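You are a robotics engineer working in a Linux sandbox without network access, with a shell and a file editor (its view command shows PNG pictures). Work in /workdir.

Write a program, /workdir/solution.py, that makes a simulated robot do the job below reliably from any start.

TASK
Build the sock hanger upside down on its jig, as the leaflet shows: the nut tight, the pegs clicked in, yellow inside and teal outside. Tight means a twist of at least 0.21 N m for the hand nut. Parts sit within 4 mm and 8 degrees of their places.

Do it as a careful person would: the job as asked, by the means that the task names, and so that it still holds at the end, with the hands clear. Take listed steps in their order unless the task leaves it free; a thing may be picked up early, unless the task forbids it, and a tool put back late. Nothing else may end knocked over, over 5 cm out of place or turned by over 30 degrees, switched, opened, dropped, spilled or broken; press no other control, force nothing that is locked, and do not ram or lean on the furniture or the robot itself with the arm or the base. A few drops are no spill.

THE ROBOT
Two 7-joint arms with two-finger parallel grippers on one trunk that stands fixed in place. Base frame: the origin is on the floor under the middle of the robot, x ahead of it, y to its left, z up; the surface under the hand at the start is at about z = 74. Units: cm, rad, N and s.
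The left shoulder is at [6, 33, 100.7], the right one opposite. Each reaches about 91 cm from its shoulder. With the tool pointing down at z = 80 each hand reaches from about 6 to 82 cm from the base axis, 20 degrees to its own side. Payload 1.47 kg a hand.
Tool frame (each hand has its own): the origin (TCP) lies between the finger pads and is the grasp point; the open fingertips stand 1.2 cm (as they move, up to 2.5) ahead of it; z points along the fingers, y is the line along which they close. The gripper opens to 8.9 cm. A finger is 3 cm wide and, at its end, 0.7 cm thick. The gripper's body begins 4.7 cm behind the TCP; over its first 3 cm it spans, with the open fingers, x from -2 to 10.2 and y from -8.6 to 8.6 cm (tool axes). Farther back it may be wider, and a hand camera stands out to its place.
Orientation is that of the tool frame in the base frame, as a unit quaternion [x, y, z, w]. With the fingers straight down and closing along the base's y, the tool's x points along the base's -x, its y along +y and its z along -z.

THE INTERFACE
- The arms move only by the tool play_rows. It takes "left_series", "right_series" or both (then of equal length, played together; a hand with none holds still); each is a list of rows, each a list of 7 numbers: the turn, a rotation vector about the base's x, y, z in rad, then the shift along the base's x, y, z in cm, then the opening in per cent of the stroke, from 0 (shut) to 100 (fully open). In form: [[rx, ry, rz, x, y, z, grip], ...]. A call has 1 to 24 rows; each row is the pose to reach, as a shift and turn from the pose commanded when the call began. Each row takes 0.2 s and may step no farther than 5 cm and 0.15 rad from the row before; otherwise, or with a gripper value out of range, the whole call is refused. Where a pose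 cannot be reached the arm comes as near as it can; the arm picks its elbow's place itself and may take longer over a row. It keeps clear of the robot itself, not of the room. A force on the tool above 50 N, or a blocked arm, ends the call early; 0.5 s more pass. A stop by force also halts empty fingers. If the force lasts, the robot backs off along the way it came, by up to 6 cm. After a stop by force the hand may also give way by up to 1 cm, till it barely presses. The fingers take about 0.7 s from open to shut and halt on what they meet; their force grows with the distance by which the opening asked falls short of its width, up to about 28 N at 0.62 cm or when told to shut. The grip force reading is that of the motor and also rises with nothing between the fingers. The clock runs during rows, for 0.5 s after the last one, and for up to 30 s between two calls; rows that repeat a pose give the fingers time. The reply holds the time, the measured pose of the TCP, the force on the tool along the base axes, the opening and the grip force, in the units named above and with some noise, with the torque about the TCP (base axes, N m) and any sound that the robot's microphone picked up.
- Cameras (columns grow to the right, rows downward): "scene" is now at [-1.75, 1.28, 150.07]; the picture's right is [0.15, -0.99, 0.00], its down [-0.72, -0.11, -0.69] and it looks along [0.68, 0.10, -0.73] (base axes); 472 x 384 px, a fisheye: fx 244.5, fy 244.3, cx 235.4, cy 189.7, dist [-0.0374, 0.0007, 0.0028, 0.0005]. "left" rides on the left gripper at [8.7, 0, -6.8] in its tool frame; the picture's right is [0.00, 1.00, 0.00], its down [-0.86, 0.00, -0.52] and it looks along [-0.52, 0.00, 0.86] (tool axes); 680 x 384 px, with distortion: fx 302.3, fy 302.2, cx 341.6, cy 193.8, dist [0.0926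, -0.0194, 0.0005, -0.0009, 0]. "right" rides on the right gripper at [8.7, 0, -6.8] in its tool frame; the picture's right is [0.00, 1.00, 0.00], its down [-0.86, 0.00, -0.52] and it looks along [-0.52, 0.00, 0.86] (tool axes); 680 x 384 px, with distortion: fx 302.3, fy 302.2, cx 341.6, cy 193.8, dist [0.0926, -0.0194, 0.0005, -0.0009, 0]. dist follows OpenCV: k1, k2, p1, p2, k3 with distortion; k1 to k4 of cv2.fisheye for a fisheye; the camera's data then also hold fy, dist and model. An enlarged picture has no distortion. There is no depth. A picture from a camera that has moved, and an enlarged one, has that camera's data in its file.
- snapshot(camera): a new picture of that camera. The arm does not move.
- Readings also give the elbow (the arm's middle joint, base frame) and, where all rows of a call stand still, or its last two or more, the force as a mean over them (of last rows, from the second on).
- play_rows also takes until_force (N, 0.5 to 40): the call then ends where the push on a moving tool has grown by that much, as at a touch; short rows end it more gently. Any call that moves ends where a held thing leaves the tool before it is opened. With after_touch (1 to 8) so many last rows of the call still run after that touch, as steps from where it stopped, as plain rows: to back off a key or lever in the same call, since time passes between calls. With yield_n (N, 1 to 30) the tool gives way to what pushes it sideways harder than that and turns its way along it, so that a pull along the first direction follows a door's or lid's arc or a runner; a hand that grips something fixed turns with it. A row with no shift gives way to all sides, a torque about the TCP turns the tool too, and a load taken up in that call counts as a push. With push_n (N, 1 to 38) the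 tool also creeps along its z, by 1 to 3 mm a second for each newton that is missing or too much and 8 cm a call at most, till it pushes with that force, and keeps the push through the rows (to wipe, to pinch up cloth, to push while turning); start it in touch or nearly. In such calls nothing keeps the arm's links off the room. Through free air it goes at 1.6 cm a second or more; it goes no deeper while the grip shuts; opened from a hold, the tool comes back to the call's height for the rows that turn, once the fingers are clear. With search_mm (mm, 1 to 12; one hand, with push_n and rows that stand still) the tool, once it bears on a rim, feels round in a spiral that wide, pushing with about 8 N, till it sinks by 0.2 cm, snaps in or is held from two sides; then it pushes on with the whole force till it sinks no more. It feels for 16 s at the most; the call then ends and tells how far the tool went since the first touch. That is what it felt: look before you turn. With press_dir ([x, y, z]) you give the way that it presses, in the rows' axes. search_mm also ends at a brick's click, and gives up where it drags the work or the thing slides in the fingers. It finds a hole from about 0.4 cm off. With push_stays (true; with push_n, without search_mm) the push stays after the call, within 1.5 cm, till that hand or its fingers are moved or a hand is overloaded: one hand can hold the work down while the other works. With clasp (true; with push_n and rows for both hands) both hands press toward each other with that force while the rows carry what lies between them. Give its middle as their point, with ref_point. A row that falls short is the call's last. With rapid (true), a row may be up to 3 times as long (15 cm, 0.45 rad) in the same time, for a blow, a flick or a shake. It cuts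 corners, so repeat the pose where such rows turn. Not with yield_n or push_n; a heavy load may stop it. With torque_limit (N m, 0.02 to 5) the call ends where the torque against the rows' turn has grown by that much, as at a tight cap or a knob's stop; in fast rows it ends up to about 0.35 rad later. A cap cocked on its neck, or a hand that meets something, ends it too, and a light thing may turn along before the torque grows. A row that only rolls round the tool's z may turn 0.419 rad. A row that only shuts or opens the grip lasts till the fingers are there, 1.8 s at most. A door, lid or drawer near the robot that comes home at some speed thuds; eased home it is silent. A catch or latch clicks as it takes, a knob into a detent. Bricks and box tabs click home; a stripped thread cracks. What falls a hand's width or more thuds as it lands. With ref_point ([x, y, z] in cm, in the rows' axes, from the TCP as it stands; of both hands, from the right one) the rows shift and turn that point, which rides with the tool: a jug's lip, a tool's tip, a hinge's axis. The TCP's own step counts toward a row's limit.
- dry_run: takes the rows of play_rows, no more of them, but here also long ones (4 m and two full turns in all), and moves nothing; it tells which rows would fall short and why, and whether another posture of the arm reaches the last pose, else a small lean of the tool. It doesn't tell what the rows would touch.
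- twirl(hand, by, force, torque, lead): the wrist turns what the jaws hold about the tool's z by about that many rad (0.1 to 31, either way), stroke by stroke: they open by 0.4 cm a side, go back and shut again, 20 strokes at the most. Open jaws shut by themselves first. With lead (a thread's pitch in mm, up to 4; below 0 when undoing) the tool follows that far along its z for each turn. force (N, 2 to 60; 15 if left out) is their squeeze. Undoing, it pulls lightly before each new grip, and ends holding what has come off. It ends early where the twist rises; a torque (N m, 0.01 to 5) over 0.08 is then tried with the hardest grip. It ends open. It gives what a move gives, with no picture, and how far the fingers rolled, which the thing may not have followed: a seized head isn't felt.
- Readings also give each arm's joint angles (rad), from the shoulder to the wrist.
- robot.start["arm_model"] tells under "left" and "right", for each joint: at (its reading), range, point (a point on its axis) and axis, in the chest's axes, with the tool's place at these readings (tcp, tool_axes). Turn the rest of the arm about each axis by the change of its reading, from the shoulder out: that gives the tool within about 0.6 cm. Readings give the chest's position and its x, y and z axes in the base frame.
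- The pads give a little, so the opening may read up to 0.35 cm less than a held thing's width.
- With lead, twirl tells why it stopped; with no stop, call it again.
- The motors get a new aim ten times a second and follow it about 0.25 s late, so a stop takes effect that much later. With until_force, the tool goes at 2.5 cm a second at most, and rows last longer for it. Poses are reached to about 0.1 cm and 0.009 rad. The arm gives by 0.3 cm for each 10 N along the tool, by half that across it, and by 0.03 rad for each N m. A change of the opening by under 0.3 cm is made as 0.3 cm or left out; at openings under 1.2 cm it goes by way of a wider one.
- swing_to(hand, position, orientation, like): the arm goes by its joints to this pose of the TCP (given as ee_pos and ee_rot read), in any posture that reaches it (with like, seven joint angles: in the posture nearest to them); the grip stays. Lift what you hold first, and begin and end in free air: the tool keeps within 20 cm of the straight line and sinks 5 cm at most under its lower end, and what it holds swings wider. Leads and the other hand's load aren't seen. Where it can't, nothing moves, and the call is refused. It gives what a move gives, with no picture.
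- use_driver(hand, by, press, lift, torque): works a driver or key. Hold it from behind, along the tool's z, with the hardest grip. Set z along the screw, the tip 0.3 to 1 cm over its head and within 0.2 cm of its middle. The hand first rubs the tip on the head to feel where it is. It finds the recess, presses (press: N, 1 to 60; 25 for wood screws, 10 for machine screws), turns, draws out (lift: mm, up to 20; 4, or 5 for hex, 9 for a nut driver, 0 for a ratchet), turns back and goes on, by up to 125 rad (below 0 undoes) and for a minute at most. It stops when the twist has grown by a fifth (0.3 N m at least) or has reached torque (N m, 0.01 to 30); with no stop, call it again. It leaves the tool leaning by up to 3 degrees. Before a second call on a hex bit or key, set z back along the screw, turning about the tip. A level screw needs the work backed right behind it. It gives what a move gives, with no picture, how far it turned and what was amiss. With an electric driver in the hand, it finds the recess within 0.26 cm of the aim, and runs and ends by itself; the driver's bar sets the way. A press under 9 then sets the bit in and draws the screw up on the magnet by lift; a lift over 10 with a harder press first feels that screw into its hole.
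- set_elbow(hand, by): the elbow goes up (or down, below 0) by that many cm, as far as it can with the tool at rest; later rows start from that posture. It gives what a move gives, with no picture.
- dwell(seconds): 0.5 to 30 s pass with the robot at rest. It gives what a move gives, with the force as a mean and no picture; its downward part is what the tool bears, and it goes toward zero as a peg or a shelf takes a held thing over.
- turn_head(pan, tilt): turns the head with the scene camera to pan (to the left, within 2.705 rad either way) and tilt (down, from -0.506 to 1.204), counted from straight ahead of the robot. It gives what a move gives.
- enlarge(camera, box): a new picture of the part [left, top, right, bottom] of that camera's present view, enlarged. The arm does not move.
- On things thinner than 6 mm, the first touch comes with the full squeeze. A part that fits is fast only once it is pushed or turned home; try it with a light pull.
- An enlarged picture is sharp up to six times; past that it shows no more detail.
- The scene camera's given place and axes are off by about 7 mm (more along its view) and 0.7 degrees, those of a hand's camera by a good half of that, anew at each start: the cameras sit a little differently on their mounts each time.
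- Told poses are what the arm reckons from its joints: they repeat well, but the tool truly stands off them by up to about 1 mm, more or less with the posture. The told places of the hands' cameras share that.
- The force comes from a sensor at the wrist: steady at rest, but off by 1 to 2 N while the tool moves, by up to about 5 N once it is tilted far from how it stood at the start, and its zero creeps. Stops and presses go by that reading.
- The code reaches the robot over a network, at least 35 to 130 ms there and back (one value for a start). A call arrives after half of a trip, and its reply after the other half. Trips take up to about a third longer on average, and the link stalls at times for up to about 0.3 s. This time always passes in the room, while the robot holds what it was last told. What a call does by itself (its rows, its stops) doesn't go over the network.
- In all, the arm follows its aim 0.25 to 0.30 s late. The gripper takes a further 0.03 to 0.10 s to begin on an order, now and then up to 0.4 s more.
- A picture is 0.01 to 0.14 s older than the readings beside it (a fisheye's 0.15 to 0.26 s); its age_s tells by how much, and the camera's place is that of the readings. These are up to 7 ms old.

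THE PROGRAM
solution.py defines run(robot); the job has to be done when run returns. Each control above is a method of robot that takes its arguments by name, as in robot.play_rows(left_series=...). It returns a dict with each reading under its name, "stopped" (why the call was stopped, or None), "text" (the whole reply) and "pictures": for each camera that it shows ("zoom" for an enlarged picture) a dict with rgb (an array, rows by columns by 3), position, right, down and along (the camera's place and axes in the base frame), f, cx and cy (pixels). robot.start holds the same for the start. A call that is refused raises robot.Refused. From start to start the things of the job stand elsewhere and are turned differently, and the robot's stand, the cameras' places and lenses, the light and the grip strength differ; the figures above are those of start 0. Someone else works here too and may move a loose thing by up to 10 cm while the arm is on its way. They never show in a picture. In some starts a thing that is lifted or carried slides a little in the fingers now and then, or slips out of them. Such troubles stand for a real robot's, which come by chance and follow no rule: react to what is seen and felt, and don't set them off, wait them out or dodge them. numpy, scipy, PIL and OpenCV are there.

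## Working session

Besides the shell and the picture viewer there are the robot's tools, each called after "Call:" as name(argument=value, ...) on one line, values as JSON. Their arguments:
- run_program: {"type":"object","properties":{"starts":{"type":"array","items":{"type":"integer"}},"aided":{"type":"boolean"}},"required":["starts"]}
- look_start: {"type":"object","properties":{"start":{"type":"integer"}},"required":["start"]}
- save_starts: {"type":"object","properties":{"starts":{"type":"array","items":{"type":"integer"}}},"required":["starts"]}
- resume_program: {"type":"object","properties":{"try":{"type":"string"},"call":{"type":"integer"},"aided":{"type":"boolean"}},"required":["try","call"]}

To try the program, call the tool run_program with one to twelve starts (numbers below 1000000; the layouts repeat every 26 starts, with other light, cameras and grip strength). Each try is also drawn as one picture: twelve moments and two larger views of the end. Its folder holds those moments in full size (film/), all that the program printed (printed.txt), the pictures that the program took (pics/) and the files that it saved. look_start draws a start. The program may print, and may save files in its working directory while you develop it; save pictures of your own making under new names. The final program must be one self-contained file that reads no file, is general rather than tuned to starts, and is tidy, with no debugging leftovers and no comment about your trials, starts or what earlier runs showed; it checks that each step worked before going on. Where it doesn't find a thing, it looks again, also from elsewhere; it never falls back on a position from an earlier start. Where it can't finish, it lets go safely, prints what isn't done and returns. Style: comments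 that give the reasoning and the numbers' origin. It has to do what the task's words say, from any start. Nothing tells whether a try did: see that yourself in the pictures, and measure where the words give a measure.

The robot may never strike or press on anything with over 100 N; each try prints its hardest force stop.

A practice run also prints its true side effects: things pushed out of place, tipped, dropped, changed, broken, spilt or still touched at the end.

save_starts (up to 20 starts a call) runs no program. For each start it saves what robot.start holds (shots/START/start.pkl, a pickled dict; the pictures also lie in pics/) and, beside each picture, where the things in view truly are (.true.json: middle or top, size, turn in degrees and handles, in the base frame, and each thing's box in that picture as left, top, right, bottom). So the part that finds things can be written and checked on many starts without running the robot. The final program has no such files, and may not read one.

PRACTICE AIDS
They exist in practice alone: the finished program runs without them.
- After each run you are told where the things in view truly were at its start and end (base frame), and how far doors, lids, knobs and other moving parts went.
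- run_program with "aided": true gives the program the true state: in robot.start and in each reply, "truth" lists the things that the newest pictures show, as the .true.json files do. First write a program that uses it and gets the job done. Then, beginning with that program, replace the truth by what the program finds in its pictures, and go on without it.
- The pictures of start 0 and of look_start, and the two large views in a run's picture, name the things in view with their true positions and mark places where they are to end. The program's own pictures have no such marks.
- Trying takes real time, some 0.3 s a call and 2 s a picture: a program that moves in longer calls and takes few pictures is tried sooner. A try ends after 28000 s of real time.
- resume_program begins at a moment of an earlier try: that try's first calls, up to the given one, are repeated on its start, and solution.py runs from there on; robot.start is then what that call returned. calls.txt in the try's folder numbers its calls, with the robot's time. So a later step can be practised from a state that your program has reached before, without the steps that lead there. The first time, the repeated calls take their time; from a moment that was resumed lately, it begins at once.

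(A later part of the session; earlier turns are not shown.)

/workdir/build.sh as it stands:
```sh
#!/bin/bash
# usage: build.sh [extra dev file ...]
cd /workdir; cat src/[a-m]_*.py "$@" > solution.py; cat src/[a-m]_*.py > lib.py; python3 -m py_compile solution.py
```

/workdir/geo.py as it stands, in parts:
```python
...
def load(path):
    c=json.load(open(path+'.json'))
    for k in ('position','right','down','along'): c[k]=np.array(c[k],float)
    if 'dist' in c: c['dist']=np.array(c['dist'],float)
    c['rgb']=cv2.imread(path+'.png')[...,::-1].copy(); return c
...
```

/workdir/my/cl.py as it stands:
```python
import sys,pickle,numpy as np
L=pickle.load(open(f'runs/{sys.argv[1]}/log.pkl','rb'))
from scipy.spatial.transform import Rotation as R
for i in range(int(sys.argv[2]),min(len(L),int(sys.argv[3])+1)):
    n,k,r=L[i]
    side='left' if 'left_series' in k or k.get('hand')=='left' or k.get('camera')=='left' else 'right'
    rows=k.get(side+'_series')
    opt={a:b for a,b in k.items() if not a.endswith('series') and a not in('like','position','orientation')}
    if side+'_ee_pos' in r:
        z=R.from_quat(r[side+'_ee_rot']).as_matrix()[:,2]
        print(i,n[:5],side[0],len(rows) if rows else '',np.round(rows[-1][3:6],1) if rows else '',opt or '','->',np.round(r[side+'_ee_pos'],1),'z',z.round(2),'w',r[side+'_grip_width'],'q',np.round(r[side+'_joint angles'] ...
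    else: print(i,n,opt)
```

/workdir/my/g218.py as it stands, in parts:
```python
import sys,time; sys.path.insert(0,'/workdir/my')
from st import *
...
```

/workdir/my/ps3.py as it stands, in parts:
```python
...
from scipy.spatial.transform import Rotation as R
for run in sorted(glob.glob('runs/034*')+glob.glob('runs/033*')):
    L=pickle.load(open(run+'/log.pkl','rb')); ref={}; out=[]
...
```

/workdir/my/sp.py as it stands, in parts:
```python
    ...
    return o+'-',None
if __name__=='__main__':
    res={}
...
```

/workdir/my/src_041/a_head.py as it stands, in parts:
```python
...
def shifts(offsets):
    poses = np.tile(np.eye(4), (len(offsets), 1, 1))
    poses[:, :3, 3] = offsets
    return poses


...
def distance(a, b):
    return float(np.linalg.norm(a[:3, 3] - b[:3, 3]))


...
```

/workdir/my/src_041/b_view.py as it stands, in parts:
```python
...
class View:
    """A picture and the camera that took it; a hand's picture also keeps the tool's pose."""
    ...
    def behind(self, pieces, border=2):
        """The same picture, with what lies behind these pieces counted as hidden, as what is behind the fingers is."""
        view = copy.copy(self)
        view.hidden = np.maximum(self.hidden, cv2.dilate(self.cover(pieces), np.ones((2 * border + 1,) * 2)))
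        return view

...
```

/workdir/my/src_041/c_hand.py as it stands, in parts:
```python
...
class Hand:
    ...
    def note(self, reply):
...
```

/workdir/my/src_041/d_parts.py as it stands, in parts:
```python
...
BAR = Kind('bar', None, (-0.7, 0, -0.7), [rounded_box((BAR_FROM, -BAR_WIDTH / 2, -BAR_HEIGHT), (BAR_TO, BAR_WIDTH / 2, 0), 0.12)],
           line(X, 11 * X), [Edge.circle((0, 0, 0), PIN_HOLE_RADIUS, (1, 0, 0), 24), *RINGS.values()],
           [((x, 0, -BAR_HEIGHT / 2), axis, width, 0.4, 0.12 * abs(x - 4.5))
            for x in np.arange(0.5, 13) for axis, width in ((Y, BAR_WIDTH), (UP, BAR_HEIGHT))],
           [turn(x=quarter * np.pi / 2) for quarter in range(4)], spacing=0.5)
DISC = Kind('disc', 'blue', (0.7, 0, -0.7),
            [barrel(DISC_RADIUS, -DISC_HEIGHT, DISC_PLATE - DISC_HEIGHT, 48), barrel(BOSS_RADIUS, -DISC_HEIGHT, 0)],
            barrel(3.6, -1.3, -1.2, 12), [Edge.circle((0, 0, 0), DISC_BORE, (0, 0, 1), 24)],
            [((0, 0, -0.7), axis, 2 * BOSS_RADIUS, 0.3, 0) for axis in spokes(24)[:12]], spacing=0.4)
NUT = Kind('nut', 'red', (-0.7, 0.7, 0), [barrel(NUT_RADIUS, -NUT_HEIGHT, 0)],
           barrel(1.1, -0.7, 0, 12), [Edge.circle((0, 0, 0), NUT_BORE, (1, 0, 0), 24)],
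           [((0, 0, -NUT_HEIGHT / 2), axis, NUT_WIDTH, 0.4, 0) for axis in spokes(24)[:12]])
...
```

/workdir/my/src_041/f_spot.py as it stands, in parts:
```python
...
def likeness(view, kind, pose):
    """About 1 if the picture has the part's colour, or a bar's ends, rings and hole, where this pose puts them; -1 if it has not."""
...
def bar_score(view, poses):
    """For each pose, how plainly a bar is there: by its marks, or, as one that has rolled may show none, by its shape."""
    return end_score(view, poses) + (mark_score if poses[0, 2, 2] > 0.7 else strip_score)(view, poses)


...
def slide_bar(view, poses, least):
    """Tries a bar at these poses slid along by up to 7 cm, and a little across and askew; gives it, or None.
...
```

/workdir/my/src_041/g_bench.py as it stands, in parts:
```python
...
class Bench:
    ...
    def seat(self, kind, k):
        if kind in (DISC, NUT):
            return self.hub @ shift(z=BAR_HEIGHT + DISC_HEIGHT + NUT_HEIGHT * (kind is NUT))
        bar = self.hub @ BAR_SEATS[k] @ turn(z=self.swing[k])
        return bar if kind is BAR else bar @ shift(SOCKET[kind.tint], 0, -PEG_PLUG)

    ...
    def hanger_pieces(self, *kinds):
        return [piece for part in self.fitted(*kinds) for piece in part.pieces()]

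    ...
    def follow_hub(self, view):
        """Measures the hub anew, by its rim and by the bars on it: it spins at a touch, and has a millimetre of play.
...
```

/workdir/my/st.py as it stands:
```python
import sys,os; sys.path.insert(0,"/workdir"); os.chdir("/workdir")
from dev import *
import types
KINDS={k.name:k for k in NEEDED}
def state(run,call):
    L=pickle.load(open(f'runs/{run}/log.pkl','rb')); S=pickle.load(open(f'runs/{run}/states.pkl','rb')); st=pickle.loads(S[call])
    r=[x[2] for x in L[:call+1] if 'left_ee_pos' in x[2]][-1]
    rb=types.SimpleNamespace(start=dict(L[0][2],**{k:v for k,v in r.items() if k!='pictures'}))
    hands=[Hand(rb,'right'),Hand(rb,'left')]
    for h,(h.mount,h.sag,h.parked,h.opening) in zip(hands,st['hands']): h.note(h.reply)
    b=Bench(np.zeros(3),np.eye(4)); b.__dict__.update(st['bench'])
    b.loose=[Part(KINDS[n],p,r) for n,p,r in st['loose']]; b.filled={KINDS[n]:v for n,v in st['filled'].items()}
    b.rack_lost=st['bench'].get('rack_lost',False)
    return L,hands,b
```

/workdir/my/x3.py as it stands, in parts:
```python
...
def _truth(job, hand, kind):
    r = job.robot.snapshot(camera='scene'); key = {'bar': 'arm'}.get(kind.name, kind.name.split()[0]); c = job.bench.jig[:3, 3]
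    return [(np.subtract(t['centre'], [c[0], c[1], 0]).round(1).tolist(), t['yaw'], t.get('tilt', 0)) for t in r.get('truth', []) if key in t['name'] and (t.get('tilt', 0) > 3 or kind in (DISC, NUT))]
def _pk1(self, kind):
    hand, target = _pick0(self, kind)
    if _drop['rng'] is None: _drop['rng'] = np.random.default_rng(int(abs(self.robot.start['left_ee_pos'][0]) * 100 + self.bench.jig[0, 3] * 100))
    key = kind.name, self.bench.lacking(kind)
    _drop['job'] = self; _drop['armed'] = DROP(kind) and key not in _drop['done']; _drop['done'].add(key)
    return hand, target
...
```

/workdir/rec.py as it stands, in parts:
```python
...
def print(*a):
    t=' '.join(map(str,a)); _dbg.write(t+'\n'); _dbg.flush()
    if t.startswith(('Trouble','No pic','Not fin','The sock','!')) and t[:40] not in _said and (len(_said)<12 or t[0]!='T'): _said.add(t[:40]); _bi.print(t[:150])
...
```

```bash
cd /workdir && cat my/x3.py; python3 my/cl.py 041_start212 134 146; ls runs | tail -50 | tr '\n' ' '; cat > my/bc.py <<'EOF'
import sys,glob; sys.path.insert(0,'/workdir/my')
from st import *
def views(run):
    S=pickle.load(open(f'runs/{run}/states.pkl','rb'))
    st={c:pickle.loads(v) for c,v in S.items()}
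    c=[c for c in sorted(st) if len(st[c]['filled']['bar'])==6 and not st[c]['filled']['disc']]
    c2=[c for c in sorted(st) if st[c]['filled']['nut']]
    out=[]
    for cc in c[:1]+c2[:1]:
        L,hands,b=state(run,cc)
        i=max(i for i in range(cc+1) if L[i][0]=='snapshot'); side=L[i][1]['camera']
        last=[x[2] for x in L[:i+1] if 'left_ee_pos' in x[2]][-1]
        h=[h for h in hands if h.side==side][0]; h.note(last)
        v=View(L[i][2]['pictures'][side],h.pose,h.mount,h.width)
        b.filled[DISC]={0}; b.filled[NUT]={0}
        out.append((i,v,b))
    return out
def judge(v,b):
    b.follow_hub(v); v=v.behind(b.hanger_pieces(DISC,NUT)); r=[]
    for k in range(6):
        pose=b.seat(BAR,k); s=slide_bar(v,[pose],0.55)
        r.append('%5.2f/%s'%(likeness(v,BAR,pose),'%.2f'%distance(s.pose,pose) if s else ' -- '))
    return ' '.join(r)
if __name__=='__main__':
  for run in sorted(sum((glob.glob('runs/'+p+'*') for p in sys.argv[1:]),[])):
    try:
        for i,v,b in views(run[5:]): print(run[5:],i,'%2.0f'%np.linalg.norm(v.eye-b.jig[:3,3]),judge(v,b))
    except Exception as e: print(run,repr(e)[:60])
EOF
./build.sh; time python3 my/bc.py 041 040
```

```text
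# dev harness: lets parts fall in mid-carry
TRIES, TROUBLES = 200, 60
_travel, _pick0, _asm = Hand.travel, Job.pick, Job.assemble
_drop = dict(armed=False, done=set(), job=None, rng=None)
def _truth(job, hand, kind):
    r = job.robot.snapshot(camera='scene'); key = {'bar': 'arm'}.get(kind.name, kind.name.split()[0]); c = job.bench.jig[:3, 3]
    return [(np.subtract(t['centre'], [c[0], c[1], 0]).round(1).tolist(), t['yaw'], t.get('tilt', 0)) for t in r.get('truth', []) if key in t['name'] and (t.get('tilt', 0) > 3 or kind in (DISC, NUT))]
def _pk1(self, kind):
    hand, target = _pick0(self, kind)
    if _drop['rng'] is None: _drop['rng'] = np.random.default_rng(int(abs(self.robot.start['left_ee_pos'][0]) * 100 + self.bench.jig[0, 3] * 100))
    key = kind.name, self.bench.lacking(kind)
    _drop['job'] = self; _drop['armed'] = DROP(kind) and key not in _drop['done']; _drop['done'].add(key)
    return hand, target
def _trav(self, goal, solids):
    if not (self.kind and _drop['armed']): return _travel(self, goal, solids)
    _drop['armed'] = False
    way = self.route(goal, solids) + [goal]; k = int(min(len(way) - 1, _drop['rng'].integers(2, 10)))
    rows = self.rows(way[:k + 2][:20])
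    for r in rows[k - 1:]: r[6] = float(min(100, 100 * (self.span + 2.0) / STROKE))
    self.call('play_rows', **{self.side + '_series': rows}); self.grip(0)
    print('! drop', self.kind.name, _drop['job'].bench.lacking(self.kind), 'call', len(self.robot.log) + self.robot.base, (self.pose[:3, 3] - [*_drop['job'].bench.jig[:2, 3], 0]).round(0), _truth(_drop['job'], self, self.kind))
    raise Trouble('left the tool')
def _assemble(self):
    for _ in range(4):
        try: return _asm(self)
        except Stuck as t:
            kind = next((k for k in PEGS.values() if k.name in str(t)), None)
            if kind is None: raise
            print('! given up:', t, _truth(self, None, kind)); NEEDED[kind] -= 1; self.bench.loose = [p for p in self.bench.loose if p.kind is not kind]
Job.pick, Hand.travel, Job.assemble = _pk1, _trav, _assemble
134 play_ r 15 [12.5 34.7 15.9]  -> [45.9 -1.1 94. ] z [ 0.01 -0.   -1.  ] w 3.24 q   
135 play_ r 5 [ 0.   0.  -2.9] {'until_force': 8} -> [46.  -1.2 91.1] z [-0.    0.01 -1.  ] w 3.24 q   
136 snapshot {'camera': 'right'}
137 play_ r 2 [-0.1  0.1 -1.5]  -> [45.8 -1.1 89.7] z [-0.   -0.01 -1.  ] w 3.24 q   
138 play_ r 20 [ 0.1  0.  -1.9] {'until_force': 3} -> [45.8 -1.2 88.8] z [-0.   -0.01 -1.  ] w 3.36 q  stopped in row 10 (right hand): the force on the tool changed by as much as was asked; the 
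139 play_ r 2 [0. 0. 0.]  -> [45.9 -1.  88.9] z [-0.   -0.01 -1.  ] w 4.52 q   
140 play_ r 5 [0. 0. 6.]  -> [45.9 -1.  94.9] z [-0.   -0.01 -1.  ] w 4.52 q   
141 snapshot {'camera': 'right'}
142 play_ l 18 [ 22.1 -46.6 -16.8]  -> [46.  14.  88.2] z [-0.   -0.68 -0.73] w 3.04 q   
143 play_ l 10 [-0.  -3.  -3.3] {'until_force': 5} -> [46.  11.1 84.8] z [-0.   -0.68 -0.73] w 3.04 q   
144 play_ l 2 [0. 0. 0.]  -> [46.  11.1 84.8] z [ 0.   -0.69 -0.73] w 1.24 q   
145 play_ r 7 [-0.1 -0.1 -6.1]  -> [45.8 -1.2 88.8] z [-0.   -0.01 -1.  ] w 4.52 q   
146 play_ r 2 [0. 0. 0.]  -> [45.8 -1.2 88.8] z [-0.   -0.01 -1.  ] w 4.24 q   
030_start106 030_start112 031_start106 031_start112 032_start134 033_start130 033_start131 033_start133 033_start137 033_start139 033_start140 033_start141 033_start146 033_start147 033_start151 033_start152 033_start155 034_start200 034_start201 034_start202 034_start203 034_start204 034_start205 034_start206 034_start207 034_start208 034_start209 034_start210 034_start211 035_start210 036_start210 037_start210 038_start210 039_start210 040_start204 041_start202 041_start203 041_start204 041_start210 041_start212 041_start213 041_start214 041_start215 041_start216 041_start217 041_start218 041_start219 042_start212 043_start212 044_start212 runs/040_start204 FileNotFoundError(2, 'No such file or directory')
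041_start202 110 40  0.56/ --   0.80/0.13  0.72/0.21  0.73/0.31  0.74/7.53  0.84/0.02
041_start202 222 20  0.89/0.14  0.15/ --   0.15/ --   0.81/0.09  0.39/0.08  0.89/0.09
041_start203 125 40  0.78/0.05  0.69/0.19  0.51/0.29  0.54/0.23  0.65/ --   0.54/0.02
041_start203 231 21  0.46/ --   0.15/ --   0.14/ --   0.85/0.11 -0.35/ --  -0.35/ -- 
041_start204 110 40  0.60/0.04  0.74/0.11  0.62/0.21  0.57/0.26  0.68/0.10  0.83/0.06
041_start204 205 20  0.88/0.10  0.15/ --  -0.35/ --   0.87/0.05  0.89/0.02  0.87/0.03
041_start210 135 40  0.79/0.07  0.70/0.14  0.65/0.16  0.70/0.18  0.81/0.16  0.57/0.11
041_start210 230 20  0.83/0.07  0.90/0.07  0.15/ --   0.85/0.13  0.88/0.03  0.78/0.01
041_start212 109 40  0.76/0.07  0.55/0.20  0.41/0.24  0.50/0.18  0.65/ --   0.53/0.06
041_start213 142 40  0.75/0.08  0.80/0.02  0.61/0.10  0.60/0.14  0.11/ --   0.11/ -- 
041_start213 245 20  0.89/0.11  0.15/ --  -0.35/ --   0.84/0.12 -0.11/ --   0.81/0.14
041_start214 142 40  0.61/ --   0.74/0.15  0.62/0.22  0.61/0.18  0.71/0.03  0.85/0.04
041_start214 245 21  0.55/0.05  0.15/ --   0.15/ --   0.85/0.07 -0.35/ --   0.15/ -- 
041_start215 123 40  0.79/0.04  0.75/0.11  0.70/0.13  0.70/0.12  0.58/ --   0.86/0.04
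041_start215 221 21  0.89/0.05  0.15/ --   0.15/ --   0.82/0.07  0.89/ --   0.87/0.07
041_start216 127 40  0.56/0.20  0.74/0.25  0.64/0.10  0.55/0.18  0.69/0.23  0.78/0.17
041_start216 244 20  0.89/0.03  0.15/ --   0.15/ --   0.66/0.07 -0.35/ --   0.14/ -- 
041_start217 128 40  0.80/0.06  0.78/0.05  0.46/0.06  0.66/0.14  0.77/ --   0.75/0.17
041_start217 224 20  0.87/0.17  0.15/ --   0.15/ --   0.86/0.00 -0.35/ --  -0.35/ -- 
041_start218 112 40  0.59/0.12  0.57/0.10  0.68/0.18  0.56/0.12  0.48/0.15  0.26/0.15
041_start218 206 21  0.18/ --   0.89/0.18 -0.35/ --   0.15/ --   0.85/0.14  0.69/0.15
041_start219 126 40  0.61/0.10  0.70/0.09  0.63/0.21  0.53/0.16  0.08/ --   0.07/ -- 
041_start219 220 21  0.57/0.15  0.65/0.18 -0.35/3.60  0.68/0.09  0.84/0.08  0.71/0.08
real	0m12.392s
user	0m11.870s
sys	0m0.693s
```

```bash
cd /workdir && cat > my/bc2.py <<'EOF'
import sys; sys.path.insert(0,'/workdir/my')
from bc import *
def at(run,cc,i):
    L,hands,b=state(run,cc); side=L[i][1]['camera']
    last=[x[2] for x in L[:i+1] if 'left_ee_pos' in x[2]][-1]
    h=[h for h in hands if h.side==side][0]; h.note(last); b.filled[DISC]={0}; b.filled[NUT]={0}
    return View(L[i][2]['pictures'][side],h.pose,h.mount,h.width),b,L
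def judge2(v,b):
    b.follow_hub(v); v=v.behind(b.hanger_pieces(DISC,NUT)); r=[]
    xs=np.arange(-1.5,3.01,0.1)
    for k in range(6):
        pose=b.seat(BAR,k); sc=bar_score(v,pose@shifts(xs[:,None]*X)); sm=gaussian_filter1d(sc,2,mode='nearest')
        r.append('%5.2f/%4.1f/%4.2f'%(likeness(v,BAR,pose),xs[sm.argmax()],sm.max()-sm[15]))
    return ' '.join(r)
if __name__=='__main__':
    for cc,i in [(126,136),(126,141),(310,308),(325,339),(325,347),(325,356),(325,365)]:
        v,b,L=at('041_start212',cc,i); print(i,judge2(v,b))
        print('   ',[(np.round(np.hypot(*(np.array(t['centre'][:2])-b.jig[:2,3])),1),t['centre'][2],t['tilt']) for t in L[i][2]['truth'] if 'arm' in t['name'] or 'disc' in t['name']])
    for run in sorted(glob.glob('runs/041*')+glob.glob('runs/034*')):
        try:
            for i,v,b in views(run[5:]): print(run[5:],i,'%2.0f'%np.linalg.norm(v.eye-b.jig[:3,3]),judge2(v,b))
        except Exception as e: print(run,repr(e)[:60])
EOF
python3 my/bc2.py
```

```text
136  0.57/-0.1/0.04  0.15/-0.1/0.04 -0.35/-0.5/0.03  0.63/-0.1/0.05  0.36/ 0.0/0.00 -2.25/ 2.0/2.02
    [(np.float64(8.9), 82.4, 0), (np.float64(8.8), 82.4, 0), (np.float64(8.9), 82.4, 0), (np.float64(8.8), 82.4, 0), (np.float64(8.9), 82.4, 0), (np.float64(9.0), 82.4, 0), (np.float64(0.1), 83.9, 0)]
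141 -0.08/ 0.3/0.31 -0.93/ 1.6/0.96 -0.35/ 3.0/0.05 -2.54/ 0.6/0.86  0.40/ 0.0/0.00 -0.67/-0.5/2.39
    [(np.float64(8.3), 82.5, 1), (np.float64(7.9), 82.5, 2), (np.float64(9.5), 82.9, 3), (np.float64(8.6), 82.6, 5), (np.float64(10.2), 83.3, 9), (np.float64(9.2), 82.7, 5), (np.float64(0.6), 85.3, 11)]
308  0.14/-0.2/0.14 -0.35/-1.5/0.00 -0.35/-1.5/0.00  0.15/-0.1/0.02  0.40/ 0.0/0.00  0.13/-0.2/0.05
    [(np.float64(8.8), 82.4, 0), (np.float64(8.8), 82.4, 0), (np.float64(8.8), 82.4, 0), (np.float64(8.8), 82.4, 0), (np.float64(10.6), 82.9, 5), (np.float64(8.9), 82.4, 0), (np.float64(0.1), 84.6, 6)]
339 -0.14/-0.3/0.11 -1.69/ 3.0/0.53 -0.35/-0.5/0.05  0.15/-0.1/0.01  0.87/ 0.0/0.00  0.87/ 0.0/0.00
    [(np.float64(8.8), 82.4, 0), (np.float64(8.8), 82.4, 0), (np.float64(8.9), 82.4, 0), (np.float64(8.8), 82.4, 0), (np.float64(10.7), 82.9, 6), (np.float64(8.8), 82.4, 0), (np.float64(0.0), 84.6, 6)]
347  0.83/-0.1/0.08 -2.58/ 1.3/0.94  0.32/-0.1/0.07  0.50/ 0.0/0.00  0.63/ 0.0/0.00  0.75/ 0.0/0.00
    [(np.float64(8.8), 82.4, 0), (np.float64(8.8), 82.4, 0), (np.float64(8.9), 82.4, 0), (np.float64(8.8), 82.4, 0), (np.float64(10.7), 82.9, 6), (np.float64(8.8), 82.4, 0), (np.float64(0.0), 84.6, 6)]
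356  0.40/-0.4/0.35 -1.67/ 0.8/0.42  0.60/-0.2/0.09  0.72/ 0.0/0.00  0.81/ 0.0/0.00  0.12/-0.1/0.01
    [(np.float64(8.8), 82.4, 0), (np.float64(8.8), 82.4, 0), (np.float64(8.9), 82.4, 0), (np.float64(8.8), 82.4, 0), (np.float64(10.7), 82.9, 6), (np.float64(8.8), 82.4, 0), (np.float64(0.0), 84.6, 6)]
365  0.82/-0.1/0.05 -2.66/ 1.1/1.01  0.56/-0.1/0.02  0.47/ 0.0/0.00  0.66/ 0.0/0.00  0.77/ 0.0/0.00
    [(np.float64(8.8), 82.4, 0), (np.float64(8.8), 82.4, 0), (np.float64(8.9), 82.4, 0), (np.float64(8.8), 82.4, 0), (np.float64(10.7), 82.9, 6), (np.float64(8.8), 82.4, 0), (np.float64(0.0), 84.6, 6)]
034_start200 153 40  0.84/-0.1/0.01  0.74/-0.1/0.02  0.74/-0.2/0.11  0.74/-0.2/0.06  0.81/-0.1/0.05  0.61/ 0.0/0.00
034_start200 246 20  0.88/ 0.0/0.00  0.89/-0.1/0.01 -0.35/-0.6/0.20  0.64/-0.1/0.09  0.89/-0.1/0.05  0.87/-0.1/0.01
034_start201 137 40  0.69/-0.1/0.05  0.10/-0.3/0.07  0.08/-0.2/0.02  0.68/-0.1/0.01  0.77/ 0.0/0.00  0.75/-0.1/0.01
034_start201 226 20  0.61/-0.2/0.13  0.65/-0.1/0.01  0.15/-0.2/0.10  0.79/-0.1/0.03  0.85/-0.1/0.02  0.74/-0.1/0.05
034_start202 109 40  0.83/-0.1/0.00  0.84/-0.1/0.03  0.73/-0.1/0.01  0.11/-0.2/0.05  0.13/-0.1/0.02  0.80/-0.1/0.01
034_start202 217 20  0.89/-0.1/0.03  0.89/-0.1/0.00 -0.35/-0.4/0.25  0.64/-0.1/0.04  0.89/-0.1/0.10  0.88/-0.1/0.07
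034_start203 124 40  0.80/-0.1/0.02  0.59/-0.1/0.06  0.51/-0.2/0.12  0.53/-0.2/0.05  0.63/-0.1/0.00  0.55/ 0.0/0.00
034_start203 216 21  0.87/-0.1/0.02  0.56/-0.1/0.01 -0.35/-0.3/0.12  0.87/-0.1/0.07  0.87/-0.1/0.11  0.80/-0.2/0.23
034_start204 112 40  0.60/-0.1/0.00  0.70/ 0.0/0.00  0.65/ 0.0/0.00  0.63/-0.2/0.12  0.68/-0.2/0.13  0.84/-0.1/0.08
034_start204 203 20  0.89/-0.1/0.05  0.15/ 0.0/0.00 -0.35/-0.4/0.09  0.86/ 0.0/0.00  0.87/-0.2/0.28  0.82/-0.3/0.41
034_start205 111 40  0.85/-0.1/0.01  0.71/-0.1/0.01  0.63/-0.1/0.05  0.64/-0.1/0.06  0.75/-0.1/0.06  0.61/-0.1/0.05
034_start205 219 19  0.38/ 0.0/0.00  0.89/-0.1/0.09 -0.35/-0.5/0.05  0.15/-0.1/0.04  0.90/-0.1/0.05  0.86/ 0.0/0.00
034_start206 120 40  0.10/-0.2/0.11  0.11/-0.2/0.04  0.69/-0.1/0.04  0.70/ 0.0/0.00  0.80/ 0.0/0.00  0.78/-0.1/0.02
034_start206 212 20  0.88/-0.1/0.08  0.89/ 0.0/0.00 -0.35/-0.5/0.04  0.15/-0.1/0.05  0.88/-0.1/0.03  0.83/-0.1/0.04
034_start207 115 40  0.86/-0.1/0.02  0.76/-0.1/0.03  0.70/-0.1/0.05  0.70/-0.2/0.07  0.78/-0.1/0.03  0.60/ 0.0/0.00
034_start207 206 20  0.35/-0.1/0.05  0.89/-0.1/0.04 -0.35/-0.5/0.02  0.15/-0.1/0.03  0.89/-0.1/0.05  0.81/-0.1/0.00
034_start208 104 40  0.78/ 0.0/0.00  0.69/-0.1/0.02  0.57/-0.1/0.03  0.60/-0.1/0.02  0.71/-0.1/0.01  0.57/ 0.0/0.00
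034_start208 195 20  0.87/-0.1/0.03  0.89/-0.2/0.21 -0.35/-0.6/0.11  0.15/-0.2/0.17  0.89/-0.1/0.02  0.83/-0.1/0.00
034_start209 115 40  0.73/-0.1/0.05  0.80/-0.1/0.05  0.42/-0.1/0.06  0.60/-0.1/0.01  0.69/ 0.0/0.00  0.64/-0.2/0.15
034_start209 204 20  0.37/-0.1/0.06  0.89/-0.1/0.08 -0.35/-0.4/0.21  0.15/-0.1/0.03  0.86/-0.1/0.02  0.79/-0.1/0.10
034_start210 135 40  0.70/-0.1/0.01  0.69/-0.1/0.05  0.71/-0.1/0.04  0.76/-0.1/0.05  0.58/-0.1/0.07  0.81/-0.1/0.01
034_start211 116 40  0.63/-0.2/0.09  0.70/-0.1/0.05  0.44/-0.1/0.01  0.63/ 0.0/0.00  0.60/ 0.0/0.00  0.62/-0.2/0.08
034_start211 218 20  0.61/-0.1/0.04  0.15/-0.1/0.03 -0.35/-0.3/0.00  0.84/-0.1/0.06  0.84/-0.1/0.03  0.74/ 0.0/0.00
041_start202 110 40  0.56/ 0.0/0.00  0.80/ 0.0/0.00  0.72/-0.1/0.02  0.73/-0.3/0.22  0.74/-0.2/0.08  0.84/-0.1/0.02
041_start202 222 20  0.89/ 0.0/0.00  0.15/-0.1/0.03  0.15/-0.2/0.10  0.81/ 0.0/0.00  0.39/-0.1/0.02  0.89/-0.1/0.04
041_start203 125 40  0.78/-0.1/0.02  0.69/-0.2/0.07  0.51/-0.2/0.08  0.54/-0.2/0.05  0.65/-0.1/0.00  0.54/ 0.0/0.00
041_start203 231 21  0.46/-0.1/0.07  0.15/-0.1/0.01  0.14/-0.1/0.02  0.85/ 0.0/0.00 -0.35/-1.5/0.00 -0.35/-0.1/0.00
041_start204 110 40  0.60/-0.1/0.01  0.74/-0.1/0.03  0.62/-0.1/0.03  0.57/-0.2/0.06  0.68/-0.1/0.02  0.83/ 0.0/0.00
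041_start204 205 20  0.88/ 0.0/0.00  0.15/-0.4/0.12 -0.35/-0.6/0.14  0.87/-0.1/0.05  0.89/-0.1/0.06  0.87/-0.1/0.05
041_start210 135 40  0.79/-0.1/0.04  0.70/-0.1/0.04  0.65/-0.1/0.01  0.70/-0.1/0.02  0.81/-0.1/0.02  0.57/-0.1/0.03
041_start210 230 20  0.83/-0.1/0.12  0.90/-0.1/0.07  0.15/-0.2/0.11  0.85/-0.2/0.19  0.88/-0.1/0.02  0.78/-0.1/0.04
041_start212 109 40  0.76/-0.1/0.03  0.55/-0.1/0.05  0.41/-0.2/0.06  0.50/-0.1/0.01  0.65/-0.1/0.01  0.53/-0.1/0.01
041_start213 142 40  0.75/-0.1/0.01  0.80/-0.1/0.02  0.61/-0.1/0.02  0.60/-0.1/0.01  0.11/-0.1/0.00  0.11/-0.2/0.04
041_start213 245 20  0.89/-0.1/0.08  0.15/-0.2/0.08 -0.35/-0.3/0.15  0.84/-0.1/0.03 -0.11/ 1.6/0.01  0.81/-0.2/0.14
041_start214 142 40  0.61/-0.1/0.06  0.74/-0.1/0.07  0.62/-0.1/0.04  0.61/-0.1/0.03  0.71/-0.1/0.01  0.85/-0.1/0.02
041_start214 245 21  0.55/ 0.0/0.00  0.15/-0.1/0.02  0.15/-0.1/0.00  0.85/-0.1/0.00 -0.35/-1.5/0.00  0.15/-0.1/0.03
041_start215 123 40  0.79/-0.1/0.04  0.75/-0.1/0.04  0.70/-0.1/0.01  0.70/-0.1/0.06  0.58/-0.1/0.01  0.86/-0.1/0.03
041_start215 221 21  0.89/-0.1/0.05  0.15/-0.2/0.05  0.15/-0.2/0.09  0.82/-0.1/0.01  0.89/-0.1/0.01  0.87/ 0.0/0.00
041_start216 127 40  0.56/-0.2/0.19  0.74/ 0.0/0.00  0.64/ 0.0/0.00  0.55/-0.1/0.02  0.69/-0.2/0.07  0.78/-0.2/0.19
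041_start216 244 20  0.89/-0.1/0.05  0.15/ 0.0/0.00  0.15/-0.2/0.07  0.66/ 0.0/0.00 -0.35/-1.5/0.00  0.14/-0.1/0.03
041_start217 128 40  0.80/-0.1/0.02  0.78/-0.1/0.00  0.46/-0.1/0.03  0.66/-0.1/0.05  0.77/-0.1/0.06  0.75/-0.2/0.09
041_start217 224 20  0.87/-0.1/0.03  0.15/-0.2/0.11  0.15/-0.1/0.05  0.86/-0.1/0.04 -0.35/-1.5/0.00 -0.35/-0.5/0.19
041_start218 112 40  0.59/-0.1/0.00  0.57/-0.1/0.07  0.68/-0.1/0.02  0.56/ 0.0/0.00  0.48/-0.1/0.04  0.26/-0.2/0.05
041_start218 206 21  0.18/-0.1/0.06  0.89/-0.1/0.03 -0.35/-0.3/0.15  0.15/-0.1/0.04  0.85/ 0.0/0.00  0.69/-0.1/0.02
041_start219 126 40  0.61/-0.1/0.02  0.70/-0.1/0.01  0.63/ 0.0/0.00  0.53/-0.1/0.02  0.08/-0.2/0.02  0.07/-0.2/0.03
041_start219 220 21  0.57/-0.1/0.06  0.65/-0.2/0.07 -0.35/-0.3/0.16  0.68/-0.1/0.05  0.84/ 0.0/0.00  0.71/-0.1/0.03
```

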